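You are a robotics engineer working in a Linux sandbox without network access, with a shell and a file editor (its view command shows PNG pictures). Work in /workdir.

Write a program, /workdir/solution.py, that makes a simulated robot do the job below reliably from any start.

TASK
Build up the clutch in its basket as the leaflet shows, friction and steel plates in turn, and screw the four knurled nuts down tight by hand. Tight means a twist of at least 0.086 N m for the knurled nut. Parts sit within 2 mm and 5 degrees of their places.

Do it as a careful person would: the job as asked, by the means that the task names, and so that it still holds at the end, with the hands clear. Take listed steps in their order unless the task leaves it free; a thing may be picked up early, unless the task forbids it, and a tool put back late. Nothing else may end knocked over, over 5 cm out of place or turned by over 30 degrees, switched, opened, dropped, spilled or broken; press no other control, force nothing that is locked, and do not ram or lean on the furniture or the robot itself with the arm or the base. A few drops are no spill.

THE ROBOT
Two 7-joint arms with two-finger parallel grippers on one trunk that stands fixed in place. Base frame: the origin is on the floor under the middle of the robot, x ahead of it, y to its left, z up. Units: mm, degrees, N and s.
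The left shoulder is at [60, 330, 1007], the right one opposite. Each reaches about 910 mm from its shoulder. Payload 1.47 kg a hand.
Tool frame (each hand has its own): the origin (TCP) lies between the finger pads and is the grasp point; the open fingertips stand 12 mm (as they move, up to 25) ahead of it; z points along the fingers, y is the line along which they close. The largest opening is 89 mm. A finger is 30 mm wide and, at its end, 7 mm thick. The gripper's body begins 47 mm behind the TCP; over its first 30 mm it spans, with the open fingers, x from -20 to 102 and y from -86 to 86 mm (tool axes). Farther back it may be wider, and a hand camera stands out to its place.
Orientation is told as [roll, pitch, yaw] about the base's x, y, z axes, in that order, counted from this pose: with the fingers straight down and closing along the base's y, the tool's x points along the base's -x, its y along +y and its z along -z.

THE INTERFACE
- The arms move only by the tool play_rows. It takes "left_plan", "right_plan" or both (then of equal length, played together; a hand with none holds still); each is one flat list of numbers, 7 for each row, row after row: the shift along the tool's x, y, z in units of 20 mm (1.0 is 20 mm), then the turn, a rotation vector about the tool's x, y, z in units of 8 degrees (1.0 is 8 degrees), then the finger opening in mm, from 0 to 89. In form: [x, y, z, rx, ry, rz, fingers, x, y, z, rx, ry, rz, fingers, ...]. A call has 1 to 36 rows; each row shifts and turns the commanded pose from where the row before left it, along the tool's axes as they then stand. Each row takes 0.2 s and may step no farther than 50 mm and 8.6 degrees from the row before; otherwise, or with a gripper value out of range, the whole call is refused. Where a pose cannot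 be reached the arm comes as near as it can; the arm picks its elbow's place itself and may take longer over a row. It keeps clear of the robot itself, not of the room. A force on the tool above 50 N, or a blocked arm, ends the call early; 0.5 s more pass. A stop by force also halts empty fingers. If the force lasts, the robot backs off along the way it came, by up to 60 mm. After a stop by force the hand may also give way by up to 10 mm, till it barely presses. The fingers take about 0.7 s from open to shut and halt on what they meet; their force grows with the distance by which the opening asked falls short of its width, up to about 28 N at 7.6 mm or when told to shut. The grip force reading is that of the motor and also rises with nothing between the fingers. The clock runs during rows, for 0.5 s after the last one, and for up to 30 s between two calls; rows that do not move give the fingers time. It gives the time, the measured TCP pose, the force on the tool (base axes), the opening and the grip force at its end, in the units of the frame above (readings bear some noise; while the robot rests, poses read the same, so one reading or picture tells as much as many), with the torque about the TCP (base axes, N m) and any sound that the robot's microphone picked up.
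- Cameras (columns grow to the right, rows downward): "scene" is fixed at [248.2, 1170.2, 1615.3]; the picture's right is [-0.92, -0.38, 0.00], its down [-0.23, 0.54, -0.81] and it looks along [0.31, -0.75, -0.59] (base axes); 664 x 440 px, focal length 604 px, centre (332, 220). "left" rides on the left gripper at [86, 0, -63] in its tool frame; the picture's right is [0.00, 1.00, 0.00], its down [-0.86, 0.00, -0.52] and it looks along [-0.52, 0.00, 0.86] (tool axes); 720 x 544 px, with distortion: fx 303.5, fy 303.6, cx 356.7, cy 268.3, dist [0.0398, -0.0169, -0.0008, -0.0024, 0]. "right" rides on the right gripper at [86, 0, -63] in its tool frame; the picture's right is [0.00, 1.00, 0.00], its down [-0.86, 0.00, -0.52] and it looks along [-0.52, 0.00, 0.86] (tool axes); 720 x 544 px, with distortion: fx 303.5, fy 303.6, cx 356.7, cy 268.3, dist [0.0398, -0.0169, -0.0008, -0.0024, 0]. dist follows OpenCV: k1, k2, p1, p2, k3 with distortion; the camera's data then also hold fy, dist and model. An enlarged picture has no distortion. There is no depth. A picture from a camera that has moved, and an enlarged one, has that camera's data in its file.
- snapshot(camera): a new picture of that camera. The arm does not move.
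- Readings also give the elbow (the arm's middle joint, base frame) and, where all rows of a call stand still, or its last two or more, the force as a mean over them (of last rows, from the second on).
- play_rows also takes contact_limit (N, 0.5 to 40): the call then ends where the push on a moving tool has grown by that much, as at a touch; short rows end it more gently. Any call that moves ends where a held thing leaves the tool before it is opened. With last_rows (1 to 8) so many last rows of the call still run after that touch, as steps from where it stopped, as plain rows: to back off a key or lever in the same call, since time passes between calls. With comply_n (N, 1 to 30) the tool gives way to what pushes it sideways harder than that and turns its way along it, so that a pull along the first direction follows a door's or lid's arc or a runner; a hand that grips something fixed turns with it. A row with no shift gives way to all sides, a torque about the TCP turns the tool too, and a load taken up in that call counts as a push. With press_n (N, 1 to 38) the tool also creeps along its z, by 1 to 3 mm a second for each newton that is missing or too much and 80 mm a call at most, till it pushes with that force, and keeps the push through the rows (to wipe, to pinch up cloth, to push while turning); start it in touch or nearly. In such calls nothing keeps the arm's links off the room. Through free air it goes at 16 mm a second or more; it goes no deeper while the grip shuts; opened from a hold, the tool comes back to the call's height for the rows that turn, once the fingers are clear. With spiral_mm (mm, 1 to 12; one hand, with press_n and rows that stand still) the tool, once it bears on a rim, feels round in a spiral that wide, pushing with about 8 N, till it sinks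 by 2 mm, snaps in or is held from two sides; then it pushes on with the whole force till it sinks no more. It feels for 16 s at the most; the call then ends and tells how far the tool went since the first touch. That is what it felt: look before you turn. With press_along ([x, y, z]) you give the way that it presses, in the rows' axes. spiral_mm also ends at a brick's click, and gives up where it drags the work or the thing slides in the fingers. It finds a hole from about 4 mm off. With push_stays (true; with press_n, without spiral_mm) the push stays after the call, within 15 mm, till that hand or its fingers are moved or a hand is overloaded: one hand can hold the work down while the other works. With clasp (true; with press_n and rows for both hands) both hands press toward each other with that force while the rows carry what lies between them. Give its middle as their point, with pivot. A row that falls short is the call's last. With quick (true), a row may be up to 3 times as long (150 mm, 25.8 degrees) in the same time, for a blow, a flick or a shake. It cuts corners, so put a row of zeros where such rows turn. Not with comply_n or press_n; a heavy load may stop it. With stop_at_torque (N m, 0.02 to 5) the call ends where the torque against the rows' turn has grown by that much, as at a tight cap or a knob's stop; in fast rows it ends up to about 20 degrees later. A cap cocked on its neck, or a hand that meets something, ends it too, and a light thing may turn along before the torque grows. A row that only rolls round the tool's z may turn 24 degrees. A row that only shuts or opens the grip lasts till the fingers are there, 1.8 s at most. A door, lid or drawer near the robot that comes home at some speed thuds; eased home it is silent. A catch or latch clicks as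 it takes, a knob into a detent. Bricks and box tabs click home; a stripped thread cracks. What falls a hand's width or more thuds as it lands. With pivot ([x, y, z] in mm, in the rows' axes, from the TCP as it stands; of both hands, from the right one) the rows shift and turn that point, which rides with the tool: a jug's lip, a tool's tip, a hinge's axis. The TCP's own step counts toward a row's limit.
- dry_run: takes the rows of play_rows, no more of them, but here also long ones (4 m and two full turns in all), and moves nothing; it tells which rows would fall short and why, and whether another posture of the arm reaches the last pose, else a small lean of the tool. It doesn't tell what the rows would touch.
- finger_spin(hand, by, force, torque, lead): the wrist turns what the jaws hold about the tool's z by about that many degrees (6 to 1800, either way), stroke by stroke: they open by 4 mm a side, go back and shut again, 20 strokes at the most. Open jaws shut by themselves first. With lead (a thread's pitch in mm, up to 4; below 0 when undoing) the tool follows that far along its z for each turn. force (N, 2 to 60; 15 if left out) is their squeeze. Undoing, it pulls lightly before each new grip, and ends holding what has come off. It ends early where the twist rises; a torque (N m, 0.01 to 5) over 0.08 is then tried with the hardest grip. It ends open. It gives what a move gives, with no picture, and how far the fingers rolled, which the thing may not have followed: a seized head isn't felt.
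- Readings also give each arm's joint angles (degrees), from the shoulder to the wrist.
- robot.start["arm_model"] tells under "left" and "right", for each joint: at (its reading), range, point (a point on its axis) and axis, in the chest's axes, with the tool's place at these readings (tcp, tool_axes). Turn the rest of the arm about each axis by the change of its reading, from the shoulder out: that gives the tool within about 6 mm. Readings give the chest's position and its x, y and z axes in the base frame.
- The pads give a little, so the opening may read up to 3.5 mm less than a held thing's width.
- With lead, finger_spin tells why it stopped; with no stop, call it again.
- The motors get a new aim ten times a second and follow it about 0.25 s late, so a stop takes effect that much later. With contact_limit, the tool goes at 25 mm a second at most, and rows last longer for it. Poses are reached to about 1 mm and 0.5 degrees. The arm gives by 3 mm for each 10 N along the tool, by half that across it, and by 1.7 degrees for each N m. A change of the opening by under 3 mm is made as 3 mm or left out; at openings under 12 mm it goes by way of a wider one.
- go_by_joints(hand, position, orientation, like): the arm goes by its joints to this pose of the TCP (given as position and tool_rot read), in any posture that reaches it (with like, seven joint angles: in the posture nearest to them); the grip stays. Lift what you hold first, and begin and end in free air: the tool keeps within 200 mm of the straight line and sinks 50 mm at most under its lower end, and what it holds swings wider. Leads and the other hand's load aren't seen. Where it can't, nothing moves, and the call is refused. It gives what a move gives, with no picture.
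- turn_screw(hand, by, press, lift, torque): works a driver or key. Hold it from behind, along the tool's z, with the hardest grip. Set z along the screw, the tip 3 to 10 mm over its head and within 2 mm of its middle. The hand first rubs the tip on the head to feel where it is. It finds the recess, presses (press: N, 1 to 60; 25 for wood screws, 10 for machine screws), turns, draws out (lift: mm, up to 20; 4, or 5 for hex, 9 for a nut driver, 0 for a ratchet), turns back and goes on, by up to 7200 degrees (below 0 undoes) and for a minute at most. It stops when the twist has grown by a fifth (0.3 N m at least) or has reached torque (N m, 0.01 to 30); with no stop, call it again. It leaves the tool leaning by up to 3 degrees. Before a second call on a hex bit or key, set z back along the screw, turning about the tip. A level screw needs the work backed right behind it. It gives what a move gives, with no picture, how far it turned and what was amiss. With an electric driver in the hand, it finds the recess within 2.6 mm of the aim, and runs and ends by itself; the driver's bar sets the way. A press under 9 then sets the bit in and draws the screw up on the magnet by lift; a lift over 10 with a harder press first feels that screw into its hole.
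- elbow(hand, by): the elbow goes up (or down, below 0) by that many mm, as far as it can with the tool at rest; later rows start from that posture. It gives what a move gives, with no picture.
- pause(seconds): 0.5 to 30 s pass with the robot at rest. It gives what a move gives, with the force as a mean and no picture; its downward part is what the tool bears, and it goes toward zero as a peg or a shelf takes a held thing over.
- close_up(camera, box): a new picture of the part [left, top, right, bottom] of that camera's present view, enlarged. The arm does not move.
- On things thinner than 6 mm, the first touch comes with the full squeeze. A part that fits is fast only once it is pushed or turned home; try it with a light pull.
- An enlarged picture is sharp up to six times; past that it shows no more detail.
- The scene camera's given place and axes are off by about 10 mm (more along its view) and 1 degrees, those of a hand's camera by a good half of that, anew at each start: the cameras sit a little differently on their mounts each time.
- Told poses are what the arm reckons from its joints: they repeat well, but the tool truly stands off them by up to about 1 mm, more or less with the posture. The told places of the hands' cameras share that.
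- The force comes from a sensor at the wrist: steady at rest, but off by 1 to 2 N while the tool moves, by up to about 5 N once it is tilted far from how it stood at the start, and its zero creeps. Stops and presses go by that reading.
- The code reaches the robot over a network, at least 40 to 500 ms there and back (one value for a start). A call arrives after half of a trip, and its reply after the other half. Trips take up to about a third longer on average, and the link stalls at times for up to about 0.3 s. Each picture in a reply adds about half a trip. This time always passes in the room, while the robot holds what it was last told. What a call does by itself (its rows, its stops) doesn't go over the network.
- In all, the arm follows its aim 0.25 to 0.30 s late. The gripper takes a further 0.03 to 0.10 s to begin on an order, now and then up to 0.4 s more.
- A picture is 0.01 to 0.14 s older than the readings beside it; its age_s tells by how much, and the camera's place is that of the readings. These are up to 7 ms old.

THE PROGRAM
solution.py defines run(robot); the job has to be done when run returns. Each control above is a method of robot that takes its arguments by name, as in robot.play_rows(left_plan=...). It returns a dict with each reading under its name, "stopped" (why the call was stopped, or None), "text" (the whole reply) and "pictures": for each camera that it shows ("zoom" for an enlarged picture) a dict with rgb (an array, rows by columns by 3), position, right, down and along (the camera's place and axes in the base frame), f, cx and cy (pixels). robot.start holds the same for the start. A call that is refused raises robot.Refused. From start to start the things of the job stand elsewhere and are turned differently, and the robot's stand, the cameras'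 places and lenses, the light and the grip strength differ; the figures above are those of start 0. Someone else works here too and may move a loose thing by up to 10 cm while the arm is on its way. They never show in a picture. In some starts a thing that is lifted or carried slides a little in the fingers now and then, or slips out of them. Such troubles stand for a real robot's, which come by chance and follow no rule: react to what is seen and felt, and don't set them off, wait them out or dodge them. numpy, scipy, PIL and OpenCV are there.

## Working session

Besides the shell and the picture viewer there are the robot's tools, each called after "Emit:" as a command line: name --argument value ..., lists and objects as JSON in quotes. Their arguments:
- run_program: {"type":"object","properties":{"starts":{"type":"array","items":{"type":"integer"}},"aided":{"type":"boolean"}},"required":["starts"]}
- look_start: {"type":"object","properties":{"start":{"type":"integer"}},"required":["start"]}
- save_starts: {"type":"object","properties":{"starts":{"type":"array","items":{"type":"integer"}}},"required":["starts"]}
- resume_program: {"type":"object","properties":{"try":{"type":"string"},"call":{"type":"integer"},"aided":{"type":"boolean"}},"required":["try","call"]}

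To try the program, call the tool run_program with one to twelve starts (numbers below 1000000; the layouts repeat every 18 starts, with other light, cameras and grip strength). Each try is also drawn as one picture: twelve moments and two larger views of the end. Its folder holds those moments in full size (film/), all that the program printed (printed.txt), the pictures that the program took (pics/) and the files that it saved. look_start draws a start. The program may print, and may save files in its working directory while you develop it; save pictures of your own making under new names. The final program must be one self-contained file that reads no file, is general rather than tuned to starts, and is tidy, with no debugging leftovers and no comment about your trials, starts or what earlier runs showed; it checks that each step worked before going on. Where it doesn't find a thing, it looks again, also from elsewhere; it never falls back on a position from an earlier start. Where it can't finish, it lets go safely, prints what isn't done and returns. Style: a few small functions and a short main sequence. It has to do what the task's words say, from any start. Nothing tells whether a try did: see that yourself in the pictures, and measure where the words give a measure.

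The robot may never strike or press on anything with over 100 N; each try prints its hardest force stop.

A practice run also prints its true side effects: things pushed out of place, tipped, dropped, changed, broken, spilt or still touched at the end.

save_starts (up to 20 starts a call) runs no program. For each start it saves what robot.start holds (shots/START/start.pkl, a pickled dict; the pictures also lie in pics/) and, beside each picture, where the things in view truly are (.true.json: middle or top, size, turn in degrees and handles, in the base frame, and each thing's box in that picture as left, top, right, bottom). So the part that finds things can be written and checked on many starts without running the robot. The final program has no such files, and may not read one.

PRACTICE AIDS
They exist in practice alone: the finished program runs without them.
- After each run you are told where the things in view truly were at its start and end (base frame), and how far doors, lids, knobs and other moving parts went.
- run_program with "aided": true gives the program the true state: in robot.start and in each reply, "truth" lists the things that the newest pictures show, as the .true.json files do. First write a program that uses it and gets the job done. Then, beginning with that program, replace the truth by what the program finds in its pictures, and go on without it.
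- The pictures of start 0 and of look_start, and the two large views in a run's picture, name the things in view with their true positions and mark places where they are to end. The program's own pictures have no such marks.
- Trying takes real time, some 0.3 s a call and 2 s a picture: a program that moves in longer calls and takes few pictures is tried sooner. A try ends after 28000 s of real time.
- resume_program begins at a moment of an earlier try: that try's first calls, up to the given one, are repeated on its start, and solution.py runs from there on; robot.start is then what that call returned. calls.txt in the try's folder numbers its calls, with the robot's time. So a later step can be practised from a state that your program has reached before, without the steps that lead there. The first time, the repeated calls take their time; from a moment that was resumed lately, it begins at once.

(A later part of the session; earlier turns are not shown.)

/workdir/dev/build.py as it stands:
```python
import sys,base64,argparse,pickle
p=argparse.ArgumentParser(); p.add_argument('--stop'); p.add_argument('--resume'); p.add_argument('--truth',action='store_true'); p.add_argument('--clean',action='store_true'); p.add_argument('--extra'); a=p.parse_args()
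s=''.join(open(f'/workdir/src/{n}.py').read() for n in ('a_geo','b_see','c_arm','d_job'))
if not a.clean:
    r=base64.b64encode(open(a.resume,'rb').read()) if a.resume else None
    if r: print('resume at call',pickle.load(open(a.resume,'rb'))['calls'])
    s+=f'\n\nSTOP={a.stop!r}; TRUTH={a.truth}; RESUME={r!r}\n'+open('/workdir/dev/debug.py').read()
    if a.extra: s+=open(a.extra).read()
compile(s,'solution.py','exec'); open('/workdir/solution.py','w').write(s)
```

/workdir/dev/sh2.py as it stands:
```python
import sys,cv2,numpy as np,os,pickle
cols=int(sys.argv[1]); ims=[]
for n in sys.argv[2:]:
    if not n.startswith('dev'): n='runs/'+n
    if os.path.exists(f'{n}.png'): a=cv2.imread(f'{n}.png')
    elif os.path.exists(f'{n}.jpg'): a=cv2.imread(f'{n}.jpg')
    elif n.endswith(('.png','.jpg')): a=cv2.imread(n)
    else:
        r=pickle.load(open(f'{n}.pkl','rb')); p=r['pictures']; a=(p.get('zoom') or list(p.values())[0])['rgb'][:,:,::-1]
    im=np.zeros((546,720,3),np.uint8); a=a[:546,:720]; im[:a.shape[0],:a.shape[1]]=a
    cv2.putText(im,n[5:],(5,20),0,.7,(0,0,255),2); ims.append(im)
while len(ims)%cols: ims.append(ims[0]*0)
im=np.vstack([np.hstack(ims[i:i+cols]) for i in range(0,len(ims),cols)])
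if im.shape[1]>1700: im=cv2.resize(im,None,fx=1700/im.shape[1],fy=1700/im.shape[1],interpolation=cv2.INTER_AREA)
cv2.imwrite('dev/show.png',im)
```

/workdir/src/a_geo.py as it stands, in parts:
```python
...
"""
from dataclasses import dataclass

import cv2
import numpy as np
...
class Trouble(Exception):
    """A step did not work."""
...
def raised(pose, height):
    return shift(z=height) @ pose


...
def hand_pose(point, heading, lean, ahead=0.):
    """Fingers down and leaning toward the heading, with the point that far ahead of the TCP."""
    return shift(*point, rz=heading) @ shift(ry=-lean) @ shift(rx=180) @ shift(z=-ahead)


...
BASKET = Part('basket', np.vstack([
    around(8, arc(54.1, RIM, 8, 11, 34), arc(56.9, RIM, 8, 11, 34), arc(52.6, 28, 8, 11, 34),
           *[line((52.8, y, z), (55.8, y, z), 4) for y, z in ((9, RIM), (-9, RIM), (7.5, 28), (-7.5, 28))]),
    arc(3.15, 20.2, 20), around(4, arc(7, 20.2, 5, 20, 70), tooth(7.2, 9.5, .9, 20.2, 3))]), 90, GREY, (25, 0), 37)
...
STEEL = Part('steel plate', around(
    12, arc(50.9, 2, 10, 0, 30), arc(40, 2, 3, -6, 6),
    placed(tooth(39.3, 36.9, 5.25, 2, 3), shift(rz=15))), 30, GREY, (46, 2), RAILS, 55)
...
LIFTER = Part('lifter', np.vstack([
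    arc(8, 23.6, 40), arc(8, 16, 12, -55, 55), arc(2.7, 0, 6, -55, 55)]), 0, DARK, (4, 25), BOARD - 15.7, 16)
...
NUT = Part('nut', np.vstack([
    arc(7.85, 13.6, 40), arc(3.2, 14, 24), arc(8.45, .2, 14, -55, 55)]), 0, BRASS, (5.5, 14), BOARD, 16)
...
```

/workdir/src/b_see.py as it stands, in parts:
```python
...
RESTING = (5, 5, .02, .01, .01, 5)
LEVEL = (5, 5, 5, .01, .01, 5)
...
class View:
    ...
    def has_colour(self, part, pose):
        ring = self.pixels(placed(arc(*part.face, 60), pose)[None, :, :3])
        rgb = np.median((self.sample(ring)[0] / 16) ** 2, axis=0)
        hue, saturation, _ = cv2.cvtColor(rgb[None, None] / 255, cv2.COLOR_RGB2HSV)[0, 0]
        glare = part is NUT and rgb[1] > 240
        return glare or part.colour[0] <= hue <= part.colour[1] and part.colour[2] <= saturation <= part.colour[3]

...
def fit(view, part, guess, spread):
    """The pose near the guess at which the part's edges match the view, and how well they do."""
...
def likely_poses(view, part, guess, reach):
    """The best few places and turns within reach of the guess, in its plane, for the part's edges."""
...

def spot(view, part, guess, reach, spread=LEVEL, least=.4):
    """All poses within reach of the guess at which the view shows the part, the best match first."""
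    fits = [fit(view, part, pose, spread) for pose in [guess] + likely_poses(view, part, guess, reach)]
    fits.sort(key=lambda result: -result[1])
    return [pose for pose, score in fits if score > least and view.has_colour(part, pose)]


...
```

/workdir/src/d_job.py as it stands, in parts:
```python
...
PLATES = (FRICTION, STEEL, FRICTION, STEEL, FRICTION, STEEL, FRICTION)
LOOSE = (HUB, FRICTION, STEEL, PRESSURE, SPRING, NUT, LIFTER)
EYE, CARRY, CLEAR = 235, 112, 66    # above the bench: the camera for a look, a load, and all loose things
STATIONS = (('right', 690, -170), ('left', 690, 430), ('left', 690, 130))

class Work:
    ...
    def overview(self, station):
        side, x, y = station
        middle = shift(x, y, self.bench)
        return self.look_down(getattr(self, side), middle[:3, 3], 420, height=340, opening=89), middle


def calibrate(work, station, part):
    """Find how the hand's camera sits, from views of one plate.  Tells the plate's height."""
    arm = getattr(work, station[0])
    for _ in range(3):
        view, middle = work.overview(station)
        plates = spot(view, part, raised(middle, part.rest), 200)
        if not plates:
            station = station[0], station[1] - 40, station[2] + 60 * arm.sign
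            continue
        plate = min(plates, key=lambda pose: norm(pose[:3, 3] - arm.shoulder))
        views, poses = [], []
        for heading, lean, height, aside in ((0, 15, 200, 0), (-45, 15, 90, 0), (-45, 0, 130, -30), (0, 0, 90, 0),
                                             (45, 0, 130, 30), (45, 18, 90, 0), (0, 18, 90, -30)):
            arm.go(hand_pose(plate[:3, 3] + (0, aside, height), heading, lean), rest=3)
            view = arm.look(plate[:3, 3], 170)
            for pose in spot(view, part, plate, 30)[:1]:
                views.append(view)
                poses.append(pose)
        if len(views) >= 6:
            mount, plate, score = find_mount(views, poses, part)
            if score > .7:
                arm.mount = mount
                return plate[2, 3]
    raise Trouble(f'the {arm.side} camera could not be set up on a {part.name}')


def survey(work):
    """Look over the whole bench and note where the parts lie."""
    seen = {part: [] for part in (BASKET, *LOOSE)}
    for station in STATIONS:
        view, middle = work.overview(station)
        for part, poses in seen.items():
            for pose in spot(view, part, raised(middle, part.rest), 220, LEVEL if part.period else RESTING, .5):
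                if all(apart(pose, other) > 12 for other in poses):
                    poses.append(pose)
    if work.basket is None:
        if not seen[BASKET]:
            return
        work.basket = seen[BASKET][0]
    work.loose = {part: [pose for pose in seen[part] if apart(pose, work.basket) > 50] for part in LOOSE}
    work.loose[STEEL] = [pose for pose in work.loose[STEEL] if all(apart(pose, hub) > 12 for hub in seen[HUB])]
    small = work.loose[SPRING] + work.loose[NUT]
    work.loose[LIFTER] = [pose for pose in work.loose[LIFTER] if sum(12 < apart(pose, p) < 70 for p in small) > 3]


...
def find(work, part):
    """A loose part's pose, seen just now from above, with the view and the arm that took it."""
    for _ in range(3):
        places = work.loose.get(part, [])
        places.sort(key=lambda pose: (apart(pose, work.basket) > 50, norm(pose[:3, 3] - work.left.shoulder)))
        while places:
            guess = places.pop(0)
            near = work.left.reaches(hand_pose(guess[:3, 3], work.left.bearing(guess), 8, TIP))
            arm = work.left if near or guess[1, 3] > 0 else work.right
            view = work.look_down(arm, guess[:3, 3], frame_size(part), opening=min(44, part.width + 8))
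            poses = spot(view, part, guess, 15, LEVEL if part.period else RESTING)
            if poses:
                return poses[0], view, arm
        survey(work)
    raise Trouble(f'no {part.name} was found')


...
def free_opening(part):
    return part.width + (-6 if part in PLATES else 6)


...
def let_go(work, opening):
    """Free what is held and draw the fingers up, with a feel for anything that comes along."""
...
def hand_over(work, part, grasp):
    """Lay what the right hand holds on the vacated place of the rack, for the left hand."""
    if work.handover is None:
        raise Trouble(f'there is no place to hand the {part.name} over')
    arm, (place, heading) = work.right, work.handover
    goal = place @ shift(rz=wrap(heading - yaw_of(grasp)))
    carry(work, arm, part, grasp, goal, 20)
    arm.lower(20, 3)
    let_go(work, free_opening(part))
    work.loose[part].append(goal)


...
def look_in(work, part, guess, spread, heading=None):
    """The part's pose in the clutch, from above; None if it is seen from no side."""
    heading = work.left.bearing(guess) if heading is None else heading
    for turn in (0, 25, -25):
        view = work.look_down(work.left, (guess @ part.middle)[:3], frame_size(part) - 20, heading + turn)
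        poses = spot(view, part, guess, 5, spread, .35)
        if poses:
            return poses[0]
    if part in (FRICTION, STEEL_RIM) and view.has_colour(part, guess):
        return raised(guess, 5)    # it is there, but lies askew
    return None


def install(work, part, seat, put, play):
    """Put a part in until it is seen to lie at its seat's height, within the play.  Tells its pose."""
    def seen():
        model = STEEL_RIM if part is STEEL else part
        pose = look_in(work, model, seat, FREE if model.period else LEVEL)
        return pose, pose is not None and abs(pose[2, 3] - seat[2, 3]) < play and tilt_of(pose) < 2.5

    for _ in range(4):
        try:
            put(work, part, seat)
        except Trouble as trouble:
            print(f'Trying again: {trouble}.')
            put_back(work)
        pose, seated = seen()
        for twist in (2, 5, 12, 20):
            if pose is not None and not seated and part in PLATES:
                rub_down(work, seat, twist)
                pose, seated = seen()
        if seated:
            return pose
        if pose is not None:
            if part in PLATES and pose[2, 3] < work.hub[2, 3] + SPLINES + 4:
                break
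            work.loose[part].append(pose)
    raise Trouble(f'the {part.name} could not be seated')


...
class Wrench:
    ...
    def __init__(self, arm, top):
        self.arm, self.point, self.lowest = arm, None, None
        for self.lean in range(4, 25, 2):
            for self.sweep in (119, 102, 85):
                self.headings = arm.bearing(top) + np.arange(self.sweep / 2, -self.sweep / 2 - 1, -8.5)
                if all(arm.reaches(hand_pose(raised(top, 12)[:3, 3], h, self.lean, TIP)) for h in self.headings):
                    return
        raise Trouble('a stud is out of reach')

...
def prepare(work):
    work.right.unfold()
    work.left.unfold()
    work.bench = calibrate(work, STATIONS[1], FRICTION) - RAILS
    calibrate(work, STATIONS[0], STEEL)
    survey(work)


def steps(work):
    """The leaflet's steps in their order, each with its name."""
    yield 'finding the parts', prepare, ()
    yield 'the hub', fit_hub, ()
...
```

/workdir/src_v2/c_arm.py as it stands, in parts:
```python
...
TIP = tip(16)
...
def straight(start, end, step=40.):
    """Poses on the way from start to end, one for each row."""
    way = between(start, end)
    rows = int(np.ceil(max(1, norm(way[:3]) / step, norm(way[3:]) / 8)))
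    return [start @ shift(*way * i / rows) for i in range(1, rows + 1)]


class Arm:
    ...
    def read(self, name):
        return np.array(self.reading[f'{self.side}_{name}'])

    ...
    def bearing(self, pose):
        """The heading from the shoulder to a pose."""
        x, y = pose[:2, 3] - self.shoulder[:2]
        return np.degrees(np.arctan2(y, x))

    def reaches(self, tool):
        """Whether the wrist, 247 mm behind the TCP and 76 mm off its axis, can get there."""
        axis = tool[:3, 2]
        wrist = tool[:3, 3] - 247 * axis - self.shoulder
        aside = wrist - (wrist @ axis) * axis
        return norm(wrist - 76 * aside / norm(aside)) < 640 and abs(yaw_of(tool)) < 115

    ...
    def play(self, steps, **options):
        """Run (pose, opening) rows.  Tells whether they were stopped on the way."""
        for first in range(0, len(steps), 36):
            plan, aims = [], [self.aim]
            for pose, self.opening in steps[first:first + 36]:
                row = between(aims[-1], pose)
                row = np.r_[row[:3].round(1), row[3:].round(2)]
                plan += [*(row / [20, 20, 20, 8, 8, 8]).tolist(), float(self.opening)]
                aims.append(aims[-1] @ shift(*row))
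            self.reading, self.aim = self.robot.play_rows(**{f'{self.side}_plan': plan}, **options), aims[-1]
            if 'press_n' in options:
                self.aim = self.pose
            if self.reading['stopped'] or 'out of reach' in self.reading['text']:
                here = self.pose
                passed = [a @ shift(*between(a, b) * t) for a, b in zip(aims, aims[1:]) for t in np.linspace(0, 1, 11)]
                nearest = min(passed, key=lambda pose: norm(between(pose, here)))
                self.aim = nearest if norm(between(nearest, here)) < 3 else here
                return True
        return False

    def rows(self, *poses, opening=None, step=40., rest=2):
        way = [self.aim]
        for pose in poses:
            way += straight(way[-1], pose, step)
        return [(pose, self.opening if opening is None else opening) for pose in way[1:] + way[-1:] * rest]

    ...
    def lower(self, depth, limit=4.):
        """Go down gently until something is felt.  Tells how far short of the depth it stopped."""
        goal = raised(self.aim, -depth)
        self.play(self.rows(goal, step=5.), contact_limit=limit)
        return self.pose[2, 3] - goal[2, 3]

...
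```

```bash
cd /workdir; cut -c1-330 runs/030_start14/log.txt | grep -v '^\[[ 0-9.]*\] *$' | head -40
```

```text
[ 254    0.0] == the lifter real 354
[ 255  405.2]       play 9 [519.9  78.  892.3   0.   15.1] err [-0.1   0.75  0.25] J [ 40.9   7.7 -10.4 125.1 -10.8  34.7  39. ] elbow [ 134.9  278.  1289.9] F [0.4 0.5 0.2] M [-0.07  0.08 -0.02]
[ 256  405.2]   spot v1 lifter [array([586.55,  76.67, 742.42,   0.  ,   0.  ]), array([586.54,  76.68, 742.42,   0.  ,   0.  ])] off [-0.18 -0.59 -0.  ] [0.79, 0.79]
[ 257  408.5]       play 11 [576.9  86.5 832.3 -45.2   7.9] err [0.07 0.03 0.01] J [ 26.   24.   -1.6 110.8   5.5  38.  -24.7] elbow [ 211.1  257.9 1253. ] F [0.3 0.3 0.1] M [-0.04  0.06 -0.01]
[ 257  408.5]    l settle [1.0] -> None [576.9  86.5 832.3 -45.2   7.9] err [0.03 0.01 0.  ] F [0.3 0.3 0.1] w 24.3 0.0
[ 258  411.4]       play 11 [576.9  86.  788.7 -45.2   7.9] err [ 0.06 -0.52 -0.48] J [ 25.6  28.8  -1.  111.7   6.   32.3 -25.3] elbow [ 228.9  250.1 1239. ] F [0.6 0.2 0.3] M [-0.03  0.11 -0.01]
[ 258  411.4]    l lower [43.1] -> -0.5 [576.9  86.  788.7 -45.2   7.9] err [ 0.06 -0.52 -0.48] F [0.6 0.2 0.3] w 24.3 0.1
[ 259  412.6]       play 2 [576.9  86.4 785.5 -45.2   7.9] err [ 0.11 -0.04 -0.65] J [ 25.6  29.1  -0.9 111.8   6.   31.9 -25.3] elbow [ 230.1  249.  1237. ] F [0.7 0.3 0.2] M [-0.03  0.11 -0.02]
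[ 260  414.1]       play 3 [576.9  86.4 785.6 -45.2   7.9] err [ 0.11 -0.04 -0.55] J [ 25.6  29.1  -1.  111.8   6.   31.9 -25.3] elbow [ 229.9  249.9 1237.9] F [0.7 0.4 0.7] M [-0.03  0.09 -0.01]
[ 260  414.1]    l jaws [0.0] -> 16.0 [576.9  86.4 785.6 -45.2   7.9] err [ 0.11 -0.04 -0.55] F [0.7 0.4 0.7] w 16.0 24.7
[ 261  415.4]       play 3 [576.7  85.9 806.4 -45.2   7.9] err [-0.1  -0.52  0.25] J [ 25.6  26.7  -1.1 111.5   5.6  34.5 -24.9] elbow [ 220.9  254.  1244.9] F [ 0.4  0.4 -0.1] M [-0.05  0.07 -0.01]
[ 262  416.9]       play 4 [576.4  86.2 894.8 -45.2   7.8] err [-0.41 -0.21 -1.02] J [ 25.6  18.3  -1.2 107.7   4.3  46.8 -23.5] elbow [ 188.   270.1 1268.9] F [0.5 0.5 0.2] M [-0.05  0.09 -0.01]
[ 263  419.6]       play 10 [774.9 167.9 894.7 -45.2   8.2] err [ 0.4  -0.14 -0.54] J [ 13.   58.3  -3.8  42.3   8.   72.7 -36. ] elbow [ 331.1  270.9 1116. ] F [0.5 0.5 0.4] M [-0.05  0.09 -0.02]
[ 265  419.6]   in_hand v2 lifter [784.79 158.16 851.53   0.03   0.87] moved(tool) [-0.06 -0.01  0.05  0.67  0.  ] [0.64, 0.59, 0.61] w 16.0 truth [785.0, 159.0, 864.0] yaw -88.0 tilt 1
[ 266  421.7]       play 4 [774.8  167.4  864.   -45.3    7.41] err [-0.   -0.11 -0.91] J [ 13.3  59.6  -3.9  44.7   7.7  69.6 -36. ] elbow [ 332.9  269.1 1110. ] F [ 0.7  0.3 -0.1] M [-0.03  0.12 -0.01]
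[ 266  421.7]    l settle [0.5] -> None [774.8  167.4  864.   -45.3    7.41] err [-0.   -0.04 -0.36] F [ 0.7  0.3 -0.1] w 16.0 25.5
[ 268  421.7]   in_hand v3 lifter [784.27 158.16 820.54  -0.06   0.18] moved(tool) [-0.06 -0.    0.09  0.18  0.  ] [0.65, 0.18, 0.63] w 16.0 truth [784.0, 159.0, 833.0] yaw -88.0 tilt 1
[ 269  424.5]    STOP stopped in row 8 (left hand): the force on the tool changed by as much as was asked; the commanded pose now lies on the row's line, as far along as th
[ 269  424.5]       play 11 [775.4  167.5  840.   -45.2    7.41] err [ 0.59  0.04 -0.12] J [ 13.3  60.5  -3.6  47.1   7.7  66.3 -36.3] elbow [ 334.   269.  1105.9] F [1.  0.8 0.2] M [-0.09  0.06 -0.01]
[ 269  424.5]    l lower [42.0] -> 17.6 [775.4  167.5  840.   -45.2    7.41] err [ 0.59  0.04 -0.12] F [1.  0.8 0.2] w 16.0 24.5
[ 270  426.1]       play 3 [775.3  167.6  840.1  -45.3    7.51] err [ 0.49  0.14 -0.02] J [ 13.3  60.4  -3.6  47.3   7.7  66.1 -36.3] elbow [ 334.   269.  1105.9] F [0.5 0.6 0.2] M [-0.09  0.09 -0.01]
[ 270  426.1]    l jaws [21.0] -> 20.5 [775.3  167.6  840.1  -45.3    7.51] err [ 0.49  0.14 -0.02] F [0.5 0.6 0.2] w 20.5 0.1
[ 271  427.4]       play 3 [774.6  167.7  851.2  -45.3    7.41] err [-0.2   0.19 -0.92] J [ 13.2  59.7  -3.6  46.7   7.6  67.5 -36.2] elbow [ 333.  269. 1110.] F [0.2 0.2 0.1] M [-0.02  0.04  0.  ]
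[ 272  429.9]       play 9 [719.2 173.4 892.1 -13.2  15. ] err [-0.16 -0.27  0.05] J [ 22.5  34.4 -11.6  87.    9.   44.4  -5. ] elbow [ 255.9  260.  1219.9] F [0.4 0.2 0.2] M [-0.02  0.08 -0.01]
[ 273  429.9]   spot v4 lifter [array([784.6 , 158.39, 781.36,  -0.2 ,   0.  ]), array([784.6 , 158.39, 781.32,  -0.2 ,   0.  ])] off [ 0.3   0.13 -0.14] [0.65, 0.63]
[ 273  429.9] == the pressure plate real 393
[ 274  432.8]       play 9 [ 519.6  370.2 1000.1   -0.     0.1] err [-0.35  0.24  0.08] J [ 15.7  -3.  -20.2 114.6  -1.1  68.1  -4.1] elbow [  97.   338.1 1301.8] F [0.2 0.6 0.7] M [-0.08  0.04  0.  ]
[ 274  432.8] end real 395
```

```bash
cd /workdir; grep -h 'spot v[0-9]* lifter \[array(\[7' runs/02[789]*/log.txt | cut -c1-200 | sed 's/array.*off/off/' ; for r in 029_start15 029_start20 029_start22 029_start26; do grep -h 'spot v[0-9]* lifter \[array(\[7' runs/$r/log.txt | awk -v r=$r '{print r, $0}' | cut -c1-50; done; python3 dev/sh2.py 3 029_start22/v104 029_start22/v158 029_start22/v162 029_start22/v085 030_start14/v004 029_start22/v147
```

```text
[ 285  484.3]   spot v65 lifter [off [-0.24  0.02  0.56] [0.74]
[ 302  453.1]   spot v67 lifter [off [-0.68 -0.51  0.29] [0.66]
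[ 273  388.3]   spot v63 lifter [off [ 0.01 -0.15  0.34] [0.69]
[ 296  424.7]   spot v68 lifter [off [0.05 0.38 0.34] [0.69]
[ 285  437.9]   spot v66 lifter [off [-0.02 -0.12  0.15] [0.81, 0.8]
[ 268  426.1]   spot v63 lifter [off [ 1.82 -0.94  0.11] [0.36, 0.17]
[ 273  386.1]   spot v62 lifter [off [-0.07 -0.22  0.64] [0.7, 0.68]
[ 274  475.0]   spot v63 lifter [off [-0.68 -0.09 -0.1 ] [0.65, 0.35]
[ 274  411.9]   spot v63 lifter [off [-0.72 -0.16  0.12] [0.66, 0.4]
[ 283  493.3]   spot v64 lifter [off [-0.62  0.16  0.17] [0.67, 0.34]
[ 268  376.4]   spot v62 lifter [off [0.02 0.1  0.28] [0.7, 0.65]
[ 277  479.7]   spot v63 lifter [off [-0.77  0.06  0.28] [0.83, 0.33]
[ 270  391.5]   spot v63 lifter [off [-0.08  0.25 -0.3 ] [0.67, 0.67]
[ 272  405.9]   spot v63 lifter [off [-0.76 -0.19  0.57] [0.69, 0.3]
029_start15 [ 273  386.1]   spot v62 lifter [array
029_start20 [ 268  376.4]   spot v62 lifter [array
029_start22 [ 277  479.7]   spot v63 lifter [array
029_start26 [ 270  391.5]   spot v63 lifter [array
```

View /workdir/dev/show.png

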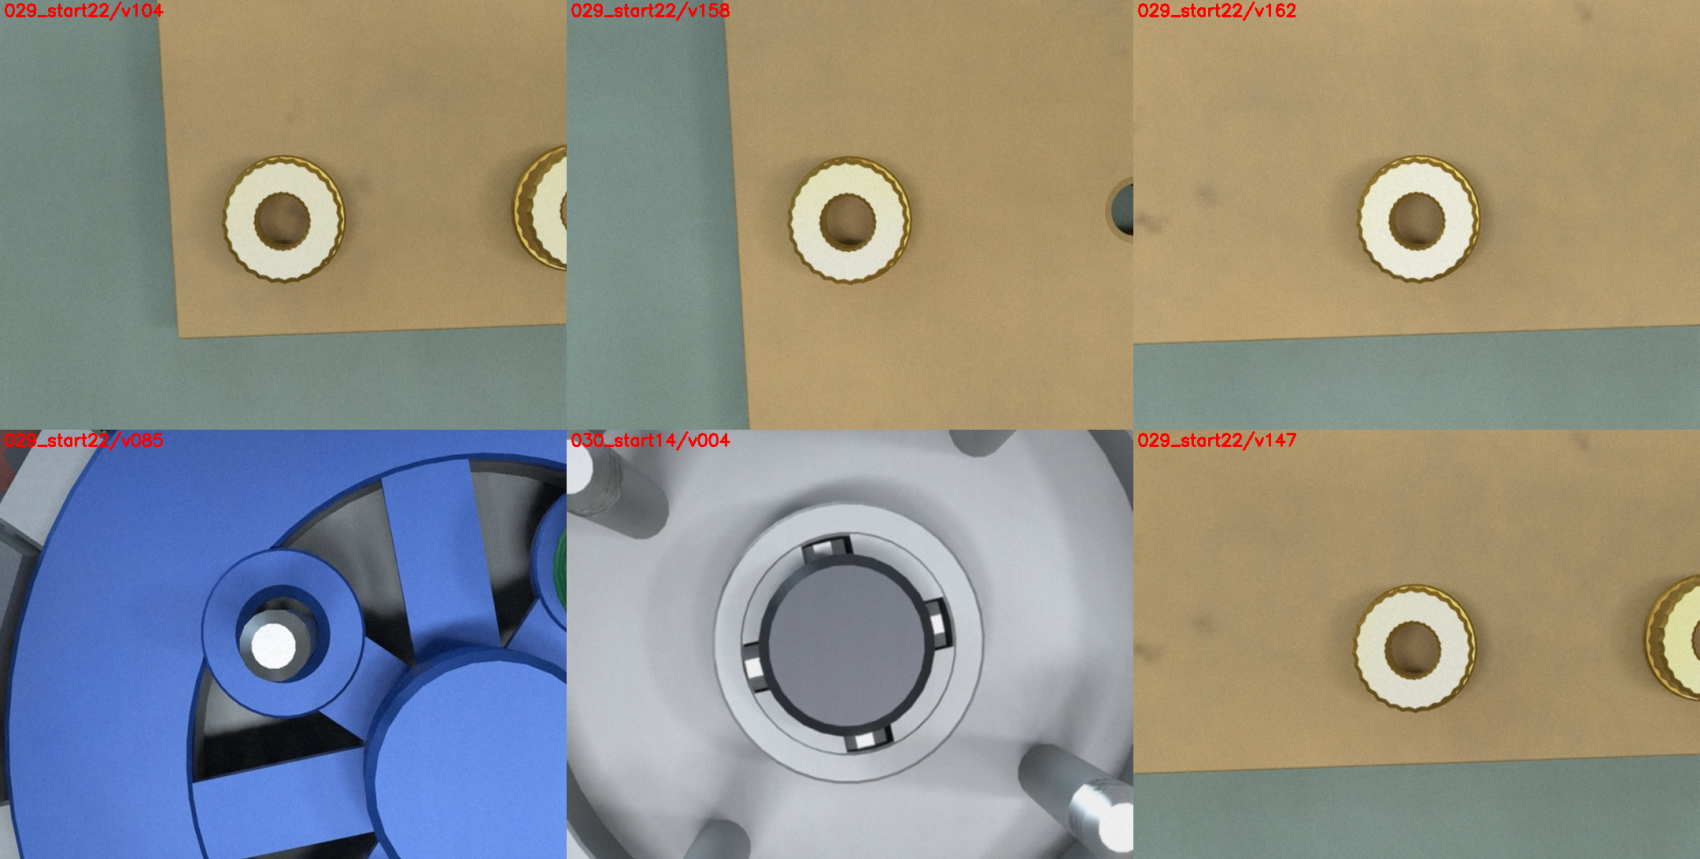

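```bash
cd /workdir; grep -n -B9 -A8 'TROUBLE' runs/027_start9/log.txt | cut -c1-230 | head -50; grep -l 'left the tool' runs/*/log.txt; grep -c 'TROUBLE' runs/02[4-9]*/log.txt | tr '\n' ' '
```

```text
87-[ 123  201.2]   in_hand v35 steel plate [636.8  -58.37 767.94   9.12   0.3 ] moved(tool) [-0.42 -0.   -0.32  0.22 -0.07] [0.69, 0.69, 0.69, 0.69, 0.69, 0.69] w 64.0 truth [638.0, -60.0, 770.0] yaw -81.0 tilt 0
88-[ 124  203.9]    r lower [20.0, 3.0] -> 0.4 [635.   -57.3  764.4  -12.1    5.24] err [-0.16  0.3   0.34] F [ 0.4 -0.2  0.6] w 64.0 0.0
89-[ 125  205.7]    r jaws [49.0] -> 49.1 [635.6 -56.7 766.9 -12.    5. ] err [0.44 0.9  2.84] F [-0.1  0.6  3.4] w 49.1 1.1
90-[ 129  214.4]   spot v36 steel plate [array([637.47, -61.56, 748.36,   9.51,   0.  ])] off [ 0.2  -3.56  0.06] [1.0]
91-[ 131  218.6]    l settle [1.0] -> None [634.6 -60.7 830.3 -11.9  10.2] err [-0.04  0.09 -0.26] F [ 0.2 -0.2 -0.5] w 44.0 0.2
92-[ 132  222.3]    l lower [62.3] -> 0.9 [634.9 -61.1 769.2 -11.9  10.2] err [ 0.21 -0.33  0.9 ] F [ 0.4 -0.1 -0.2] w 44.0 0.0
93-[ 134  225.9]    l jaws [63.0] -> 62.4 [633.8 -62.  767.1 -12.4   9.8] err [-0.82 -1.05  1.45] F [ 0.6  0.1 -1.1] w 62.4 0.2
94-[ 139  231.7]   in_hand v37 steel plate [783.46 156.57 855.17  30.08   0.67] moved(tool) [-0.85  1.29 -3.81  0.89  0.2 ] [0.23, 0.3, 0.17, 0.66, 0.66, 0.66] w 62.4 truth [784.0, 155.0, 857.0] yaw -60.0 tilt 1
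95-[ 142  237.3]    l settle [0.8] -> None [783.2  158.8  832.6    8.     9.45] err [0.08 0.01 0.06] F [-0.1  0.1 -0.1] w 62.9 0.1
96:[ 143  237.3] !! TROUBLE the steel plate is no longer held as it was taken
97-[ 144  237.3]   in_hand FAILED 38 [0.18, 0.2, 0.18, 0.33, 0.29, 0.3] w 62.9 truth [785.0, 160.0, 794.0] yaw -59.0 tilt 9
98-[ 146  243.2]    l settle [1.0] -> None [634.5 -61.  832.3 -11.8  10.1] err [-0.05 -0.01 -0.06] F [ 0.1  0.  -0.2] w 62.9 0.1
99-[ 147  246.9]    l lower [63.8] -> 0.3 [634.7 -61.3 768.8 -11.8  10.1] err [ 0.1  -0.33  0.21] F [ 0.3 -0.2 -0.4] w 62.9 0.2
100-[ 149  249.5]    l jaws [49.0] -> 48.9 [634.9 -61.4 765.9 -12.2   9.7] err [ 0.29 -0.43  0.25] F [ 0.3 -0.2 -0.3] w 48.9 0.0
101-[ 152  254.5]   spot v39 steel plate [array([777.89, 149.35, 783.12,  -1.68,  22.62])] off [-7.06 -9.41  0.44] [0.5]
102-[ 154  260.1]    STOP stopped in row 7 (left hand): the force on the tool changed by as much as was asked; the commanded pose now lies on the row's line, as far along as th
103-[ 154  260.1]    l lower [32.0] -> 9.1 [785.2 158.5 807.7  -0.3   9.1] err [0.5  0.14 0.02] F [0.5 0.  0.2] w 82.9 0.1
104-[ 156  268.8]    l jaws [83.0] -> 83.2 [785.4 157.8 807.8  -0.1   9.2] err [0. 0. 0.] F [-4.5  0.6  3.7] w 83.2 0.5
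--
109-[ 166  290.7]   spot v41 steel plate [array([784.27, 159.13, 784.56,   0.2 ,   1.56])] off [-0.64  0.34  1.88] [0.93]
110-[ 168  296.3]    STOP stopped in row 7 (left hand): the force on the tool changed by as much as was asked; the commanded pose now lies on the row's line, as far along as th
111-[ 168  296.3]    l lower [31.3] -> 9.1 [785.  158.7 807.7  -0.1   8.8] err [-0.1  -0.12  0.22] F [0.1 0.1 0.3] w 82.9 0.1
112-[ 170  304.4]    l jaws [83.0] -> 83.2 [785.1 158.7 807.6   0.    8.9] err [0. 0. 0.] F [-6.2  0.6  4.8] w 83.2 2.0
113-[ 173  308.0]   spot v42 steel plate [array([784.13, 159.21, 784.54,   0.2 ,   2.13])] off [-0.78  0.43  1.86] [0.92]
114-[ 175  310.1]   spot v43 steel plate [array([784.34, 158.67, 784.65, -14.63,   2.13])] off [ 0.2  -0.55  0.11] [0.6]
115-[ 176  312.6]    l settle [1.0] -> None [780.7  159.4  836.4   -6.1   11.74] err [-0.05  0.22 -0.58] F [ 0.   1.6 -0.8] w 44.0 1.1
116-[ 177  313.8]    STOP stopped in row 2 (left hand): the force on the tool changed by as much as was asked; the commanded pose now lies on the row's line, as far along as th
117-[ 177  313.8]    l lower [33.0] -> 32.1 [780.6  159.2  836.1   -6.1   11.73] err [-0.14  0.03  0.06] F [ 0.1  0.8 -1. ] w 44.0 0.3
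118:[ 177  313.8] !! TROUBLE the fingers met something above the steel plate
119-[ 179  316.0]   spot v44 steel plate [array([784.29, 158.72, 784.46,   0.2 ,   1.82])] off [-0.63 -0.07  1.78] [0.92]
120-[ 181  321.7]    STOP stopped in row 8 (left hand): the force on the tool changed by as much as was asked; the commanded pose now lies on the row's line, as far along as th
121-[ 181  321.7]    l lower [32.6] -> 9.4 [785.  158.8 808.   -0.1   8.9] err [ 0.03 -0.07  0.06] F [ 0.5 -0.2  0.4] w 82.9 0.1
122-[ 183  329.8]    l jaws [83.0] -> 83.2 [785.1 158.4 807.8  -0.1   9.3] err [0.  0.1 0. ] F [-4.  -0.2  3.4] w 83.2 0.5
123-[ 186  333.6]   spot v45 steel plate [array([784.48, 158.45, 784.7 ,   0.2 ,   1.85])] off [-0.44 -0.34  2.02] [0.95]
124-[ 188  339.5]    STOP stopped in row 7 (left hand): the force on the tool changed by as much as was asked; the commanded pose now lies on the row's line, as far along as th
125-[ 188  339.5]    l lower [31.7] -> 9.1 [785.2 158.8 807.7  -0.2   9.1] err [ 0.33 -0.02  0.12] F [1.  0.  0.2] w 83.2 0.6
126-[ 190  348.2]    l jaws [83.0] -> 82.9 [785.1 157.8 807.9  -0.1   9.2] err [0. 0. 0.] F [-1.4 -1.1  4.1] w 82.9 0.3
127-[ 193  351.7]   spot v46 steel plate [array([784.48, 158.67, 784.41,   0.2 ,   1.89])] off [-0.43 -0.12  1.73] [0.95]
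128-[ 195  357.2]    STOP stopped in row 7 (left hand): the force on the tool changed by as much as was asked; the commanded pose now lies on the row's line, as far along as th
129-[ 195  357.2]    l lower [31.3] -> 9.5 [785.1 159.3 808.1  -0.2   8.7] err [0.45 0.12 0.13] F [ 2.2 -0.8 -0.1] w 82.9 0.5
130-[ 197  365.4]    l jaws [83.0] -> 83.2 [785.  159.1 807.4  -0.    9. ] err [0. 0. 0.] F [-2.9  0.9  4.6] w 83.2 1.2
131-[ 200  369.4]   spot v47 steel plate [array([784.49, 158.61, 784.43,   0.2 ,   1.75])] off [-0.43 -0.18  1.76] [0.95]
132-[ 202  371.4]   spot v48 steel plate [array([784.45, 158.46, 784.51, -14.91,   2.13])] off [ 0.16 -0.18 -0.14] [0.61]
133-[ 205  377.1]    l settle [1.0] -> None [781.4  159.5  837.7   -6.    11.83] err [0.15 0.36 0.02] F [ 1.   2.5 -0.4] w 44.0 1.4
134-[ 206  378.7]    STOP stopped in row 4 (left hand): the force on the tool changed by as much as was asked; the commanded pose now lies on the row's line, as far along as th
135-[ 206  378.7]    l lower [33.0] -> 23.9 [781.   159.2  828.6   -5.9   11.93] err [-0.28  0.03 -0.15] F [-0.1  2.7 -1.1] w 44.0 1.2
136:[ 206  378.7] !! TROUBLE the fingers met something above the steel plate
137-[ 208  381.1]   spot v49 steel plate [array([784.23, 159.18, 784.37,   0.2 ,   1.75])] off [-0.68  0.39  1.69] [0.92]
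138-[ 210  386.7]    STOP stopped in row 7 (left hand): the force on the tool changed by as much as was asked; the commanded pose now lies on the row's line, as far along as th
139-[ 210  386.7]    l lower [32.3] -> 9.5 [785.  158.5 808.1  -0.2   9.1] err [ 0.12  0.01 -0.21] F [0.5 0.2 0.4] w 82.9 0.6
runs/029_start13/log.txt
runs/029_start27/log.txt
runs/024_start1/log.txt:0 runs/024_start16/log.txt:1 runs/024_start2/log.txt:2 runs/024_start3/log.txt:0 runs/024_start4/log.txt:1 runs/024_start8/log.txt:1 runs/025_start16/log.txt:3 runs/025_start2/log.txt:1 runs/025_start4/log.txt:1 runs/025_start8/log.txt:3 runs/026_start8/log.txt:0 runs/027_start10/log.txt:5 runs/027_start11/log.txt:1 runs/027_start5/log.txt:1 runs/027_start6/log.txt:1 runs/027_start7/log.txt:2 runs/027_start9/log.txt:4 runs/028_start5/log.txt:0 runs/029_start12/log.txt:5 runs/029_start13/log.txt:2 runs/029_start14/log.txt:1 runs/029_start15/log.txt:0 runs/029_start17/log.txt:0 runs/029_start18/log.txt:0 runs/029_start19/log.txt:0 runs/029_start20/log.txt:0 runs/029_start21/log.txt:0 runs/029_start22/log.txt:10 runs/029_start26/log.txt:1 runs/029_start27/log.txt:1 
```

```bash
cd /workdir; grep -n -B14 -A30 'TROUBLE' runs/029_start12/log.txt | cut -c1-200 | grep -v '\[\]$' | head -60
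```

```text
153-[ 212  368.4]   spot v53 lifter [[732, 507, 742], [730, 475, 742], [729, 482, 742], [739, 233, 742], [809, 505, 742], [750, 213, 742], [824, 233, 742]]
154-[ 214  377.4]   spot v54 basket [[785, 160, 777]]
159-[ 214  377.4]   spot v54 spring [[594, 40, 758], [638, 80, 758], [638, 40, 758], [638, 120, 758], [602, 46, 758]]
160-[ 214  377.4]   spot v54 nut [[550, 40, 758], [550, 80, 758], [550, 120, 758], [594, 120, 758]]
161-[ 214  377.4]   spot v54 lifter [[594, 80, 742], [742, 222, 742], [827, 96, 742], [738, 97, 742]]
162-[ 217  387.7]   spot v55 steel plate [array([ 524.81, -368.18,  740.54,   -0.59,    0.  ]), array([ 524.81, -368.18,  740.54,   -0.59,    0.  ])] off [ 1.33 -1.34  1.56] [1.0, 1.0]
163-[ 218  391.3]    r settle [1.0] -> None [ 523.4 -368.8  829.8    0.2    3.9] err [-0.04 -0.25  0.1 ] F [-0.5  0.2  0.3] w 44.0 0.1
164-[ 219  395.2]    r lower [63.0] -> -0.3 [ 523.4 -368.9  766.4    0.2    3.9] err [-0.08 -0.34 -0.26] F [-0.1  0.1  0.5] w 44.0 0.0
165-[ 221  398.0]    r jaws [63.0] -> 63.3 [ 523.  -368.   763.9   -0.3    4.4] err [-0.59  0.15  0.34] F [-0.9  0.5  1.5] w 63.3 0.0
166:[ 225  404.5] !! TROUBLE the steel plate is no longer held as it was taken
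167-[ 226  404.5]   in_hand FAILED 56 [0.12, 0.11, 0.09] w 63.3 truth [785.0, 160.0, 789.0] yaw -61.0 tilt 0
168-[ 227  409.1]    r settle [1.0] -> None [ 523.  -368.3  831.    -0.1    4.1] err [-0.22 -0.05 -0.03] F [-0.3  0.3  0. ] w 63.3 0.1
169-[ 228  412.9]    r lower [64.6] -> 0.0 [ 523.2 -367.9  766.5   -0.1    4.1] err [0.01 0.31 0.03] F [-0.1  0.2  0.1] w 63.3 0.0
170-[ 230  415.7]    r jaws [49.0] -> 49.6 [ 524.2 -366.9  765.8   -0.1    4.1] err [0.69 1.31 2.32] F [-0.7  1.6  4.3] w 49.6 0.5
171-[ 234  422.2]   spot v57 steel plate [] off  [0.9, 0.9]
172-[ 236  424.8]   spot v58 steel plate [] off  [0.96, 0.96]
173-[ 238  428.1]   spot v59 steel plate [] off  [0.95, 0.95]
174-[ 241  433.5]   spot v60 steel plate [array([ 525.36, -372.98,  740.43,   -0.32,    0.  ]), array([ 525.36, -372.98,  740.32,   -7.34,    0.  ])] off [ 0.59 -4.79 -0.11] [1.0, 0.66]
175-[ 242  436.5]    r settle [1.0] -> None [ 523.9 -372.9  829.1    0.1    4.1] err [-0.09  0.05 -0.19] F [-0.4  0.3  0. ] w 44.4 0.1
176-[ 243  440.3]    r lower [63.0] -> 0.0 [ 524.  -373.1  766.3    0.1    4.1] err [ 0.05 -0.19 -0.03] F [-0.3  0.2  0.1] w 44.0 0.1
177-[ 245  443.4]    r jaws [63.0] -> 63.3 [ 524.6 -373.1  765.2    0.2    4.5] err [ 0.55 -0.08  1.67] F [-0.4  0.1  0.2] w 63.3 0.1
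178:[ 249  449.8] !! TROUBLE the steel plate is no longer held as it was taken
179-[ 250  449.8]   in_hand FAILED 61 [0.09, 0.09, 0.11] w 63.3 truth [785.0, 160.0, 789.0] yaw -61.0 tilt 0
180-[ 251  454.3]    r settle [1.0] -> None [ 524.   -372.6   830.6    -0.      4.01] err [-0.04  0.13 -0.19] F [0.1 0.1 0. ] w 63.3 0.0
181-[ 252  458.1]    r lower [64.6] -> -0.1 [ 524.1  -373.2   766.1    -0.      4.01] err [ 0.06 -0.47 -0.13] F [0.  0.1 0.1] w 63.3 0.1
182-[ 254  461.0]    r jaws [49.0] -> 49.6 [ 524.5 -374.8  765.7   -0.1    4.2] err [ 0.37 -1.78  2.17] F [ 0.  -1.3  4.9] w 49.6 0.6
183-[ 258  467.5]   spot v62 steel plate [] off  [0.95, 0.95]
184-[ 260  470.2]   spot v63 steel plate [] off  [0.95, 0.95]
185-[ 262  473.5]   spot v64 steel plate [] off  [0.96, 0.96]
186-[ 265  479.7]   spot v65 steel plate [array([ 525.25, -369.66,  740.5 ,   -0.51,    0.  ]), array([ 525.25, -369.66,  740.5 ,   -0.51,    0.  ])] off [-0.13  3.32  0.07] [1.0, 1.0]
187-[ 266  482.6]    r settle [1.0] -> None [ 524.2 -369.8  829.3   -0.     4. ] err [ 0.09 -0.07 -0.08] F [-0.2  0.4 -0.2] w 44.0 0.0
188-[ 267  486.4]    r lower [63.0] -> -0.2 [ 523.9 -369.6  766.2   -0.     4. ] err [-0.2   0.09 -0.22] F [-0.2  0.3  0. ] w 44.0 0.1
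189-[ 269  489.0]    r jaws [63.0] -> 63.3 [ 524.2 -369.6  764.     0.     4.3] err [0.2  0.1  0.49] F [-0.2  1.1  1.5] w 63.3 0.1
190:[ 273  495.5] !! TROUBLE the steel plate is no longer held as it was taken
191-[ 274  495.5]   in_hand FAILED 66 [0.1, 0.1, 0.09] w 63.3 truth [785.0, 160.0, 789.0] yaw -61.0 tilt 0
192-[ 275  500.1]    r settle [1.0] -> None [ 523.5 -370.   830.7    0.1    4.1] err [-0.19 -0.16 -0.14] F [-0.1  0.4 -0.1] w 63.3 0.0
193-[ 276  503.9]    r lower [64.6] -> 0.5 [ 523.6 -369.2  766.8    0.1    4.1] err [-0.06  0.61  0.52] F [-0.2  0.4 -0.2] w 63.3 0.1
194-[ 278  506.4]    r jaws [49.0] -> 49.2 [ 523.7 -369.2  764.5    0.1    4. ] err [-0.26  0.41  1.01] F [-0.9  0.8  1.1] w 49.2 0.1
195-[ 282  514.1]   spot v67 steel plate [] off  [0.97, 0.97]
196-[ 284  516.8]   spot v68 steel plate [] off  [0.96, 0.96]
197-[ 286  520.1]   spot v69 steel plate [] off  [0.94, 0.94]
198-[ 289  526.2]   spot v70 steel plate [array([ 525.07, -369.22,  740.42,   -0.66,    0.  ]), array([ 525.07, -369.22,  740.42,   -0.66,    0.  ])] off [-0.18  0.44 -0.08] [1.0, 1.0]
199-[ 290  529.0]    r settle [1.0] -> None [ 524.2 -368.8  829.4    0.1    3.9] err [ 0.15  0.17 -0.04] F [ 0.2  0.3 -0.1] w 44.0 0.0
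200-[ 291  532.8]    r lower [63.0] -> -0.1 [ 524.  -369.   766.3    0.1    3.9] err [-0.08 -0.03 -0.09] F [ 0.   0.2 -0.1] w 44.0 0.1
201-[ 293  535.5]    r jaws [63.0] -> 63.3 [ 523.  -369.1  764.     0.1    4.2] err [-0.77  0.17  0.44] F [0.  0.5 0.7] w 63.3 0.0
202:[ 297  542.1] !! TROUBLE the steel plate is no longer held as it was taken
203-[ 298  542.1]   in_hand FAILED 71 [0.09, 0.11, 0.08] w 63.3 truth [785.0, 160.0, 789.0] yaw -61.0 tilt 0
204-[ 299  546.8]    r settle [1.0] -> None [ 523.7 -369.4  831.1   -0.2    4.1] err [-0.02 -0.08  0.01] F [ 0.1  0.2 -0.2] w 63.3 0.1
205-[ 300  550.6]    r lower [64.6] -> -0.2 [ 523.3 -369.2  766.3   -0.2    4.1] err [-0.39  0.08 -0.23] F [ 0.1  0.3 -0.1] w 63.3 0.1
206-[ 302  553.5]    r jaws [49.0] -> 49.2 [ 523.5 -369.1  764.     0.1    4.3] err [-0.31  0.08  0.47] F [-0.4  0.6  1.2] w 49.2 0.3
207-[ 306  560.1]   spot v72 steel plate [] off  [0.97, 0.97]
208-[ 308  562.8]   spot v73 steel plate [] off  [0.95, 0.95]
209-[ 310  566.1]   spot v74 steel plate [] off  [0.95, 0.95]
210:[ 310  566.1] !! TROUBLE the steel plate could not be seated
211-[ 311  569.3] end real 767
```

```bash
cd /workdir; cp -r src src_v3; python3 - <<'EOF'
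import re
def sub(f, a, b, n=1):
    s=open(f'src/{f}.py').read(); assert s.count(a)>=1,(f,a); open(f'src/{f}.py','w').write(s.replace(a,b) if n==0 else s.replace(a,b,n))
# rows
sub('c_arm', "norm(way[3:]) / 8)))", "norm(way[3:]) / 8.52)))")
sub('c_arm', '''        """Run (pose, opening) rows.  Tells whether they were stopped on the way."""
''', '''        """Go through (pose, opening) steps.  Tells whether they were stopped on the way."""
        starts = [self.aim] + [pose for pose, _ in steps]
        steps = [(pose, opening) for start, (end, opening) in zip(starts, steps) for pose in straight(start, end, 45)]
''')
# glare
sub('b_see', "glare = part is NUT and rgb[1] > 240", "glare = part is NUT and rgb[1] > 205")
# spot with several guesses
sub('b_see', '''def spot(view, part, guess, reach, spread=LEVEL, least=.4):
    """All poses within reach of the guess at which the view shows the part, the best match first."""
    fits = [fit(view, part, pose, spread) for pose in [guess] + likely_poses(view, part, guess, reach)]
''', '''def spot(view, part, guess, reach, spread=LEVEL, least=.4, heights=(0,)):
    """All poses within reach of the guess at which the view shows the part, the best match first."""
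    guesses = [raised(guess, height) for height in heights]
    fits = [fit(view, part, pose, spread) for near in guesses for pose in [near] + likely_poses(view, part, near, reach)]
''')
sub('d_job', "('left', 690, 130))", "('left', 715, 130))")
sub('d_job', '''def survey(work):
    """Look over the whole bench and note where the parts lie."""
    seen = {part: [] for part in (BASKET, *LOOSE)}
    for station in STATIONS:
        view, middle = work.overview(station)
''', '''def survey(work, attempt):
    """Look over the whole bench, from other places with each attempt, and note where the parts lie."""
    seen, (dx, dy) = {part: [] for part in (BASKET, *LOOSE)}, ((0, 0), (30, 40), (-50, -40))[attempt]
    for side, x, y in STATIONS:
        view, middle = work.overview((side, x + dx, y + dy))
''')
sub('d_job', '''    for _ in range(3):
        places = work.loose.get(part, [])''', '''    for attempt in range(4):
        if attempt:
            survey(work, attempt - 1)
        places = work.loose.get(part, [])''')
sub('d_job', '''            poses = spot(view, part, guess, 15, LEVEL if part.period else RESTING)
            if poses:
                return poses[0], view, arm
        survey(work)
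''', '''            if part.period:
                poses = spot(view, part, guess, 15)
            else:
                poses = spot(view, part, guess, 20, RESTING, heights={0, work.bench - guess[2, 3]})
            if poses:
                return poses[0], view, arm
''')
sub('d_job', '''    calibrate(work, STATIONS[0], STEEL)
    survey(work)
''', '''    calibrate(work, STATIONS[0], STEEL)
    for attempt in range(3):
        survey(work, attempt)
        if work.basket is not None:
            return
    raise Trouble('the basket was not found')
''')
sub('d_job', "poses = spot(view, part, guess, 5, spread, .35)", "poses = spot(view, part, guess, 5, spread, .5 if part is LIFTER else .35)")
sub('d_job', '''    arm.lower(20, 3)
    let_go(work, free_opening(part))
''', '''    arm.lower(17.5 if part in PLATES else 20, 3)
    let_go(work, 36 if part in PLATES else free_opening(part))
''')
sub('d_job', '''        self.arm, self.point, self.lowest = arm, None, None
        for self.lean in range(4, 25, 2):
            for self.sweep in (119, 102, 85):
                self.headings = arm.bearing(top) + np.arange(self.sweep / 2, -self.sweep / 2 - 1, -8.5)
                if all(arm.reaches(hand_pose(raised(top, 12)[:3, 3], h, self.lean, TIP)) for h in self.headings):
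                    return
''', '''        self.arm, self.point, self.lowest = arm, None, None
        for lean, sweep in product(range(4, 25, 2), (119, 102, 85)):
            headings = arm.bearing(top) + np.arange(sweep / 2, -sweep / 2 - 1, -8.5)
            if all(arm.reaches(hand_pose(raised(top, 12)[:3, 3], heading, lean, TIP)) for heading in headings):
                self.lean, self.sweep, self.headings = lean, sweep, headings
                return
''')
sub('a_geo', "from dataclasses import dataclass\n", "from dataclasses import dataclass\nfrom itertools import product\n")
sub('d_job', "        except Trouble as trouble:\n            print(f'Not done", "        except (Trouble, robot.Refused) as trouble:\n            print(f'Not done")
EOF
python3 dev/build.py --stop "nut 1"
```

```text
(no output)
```

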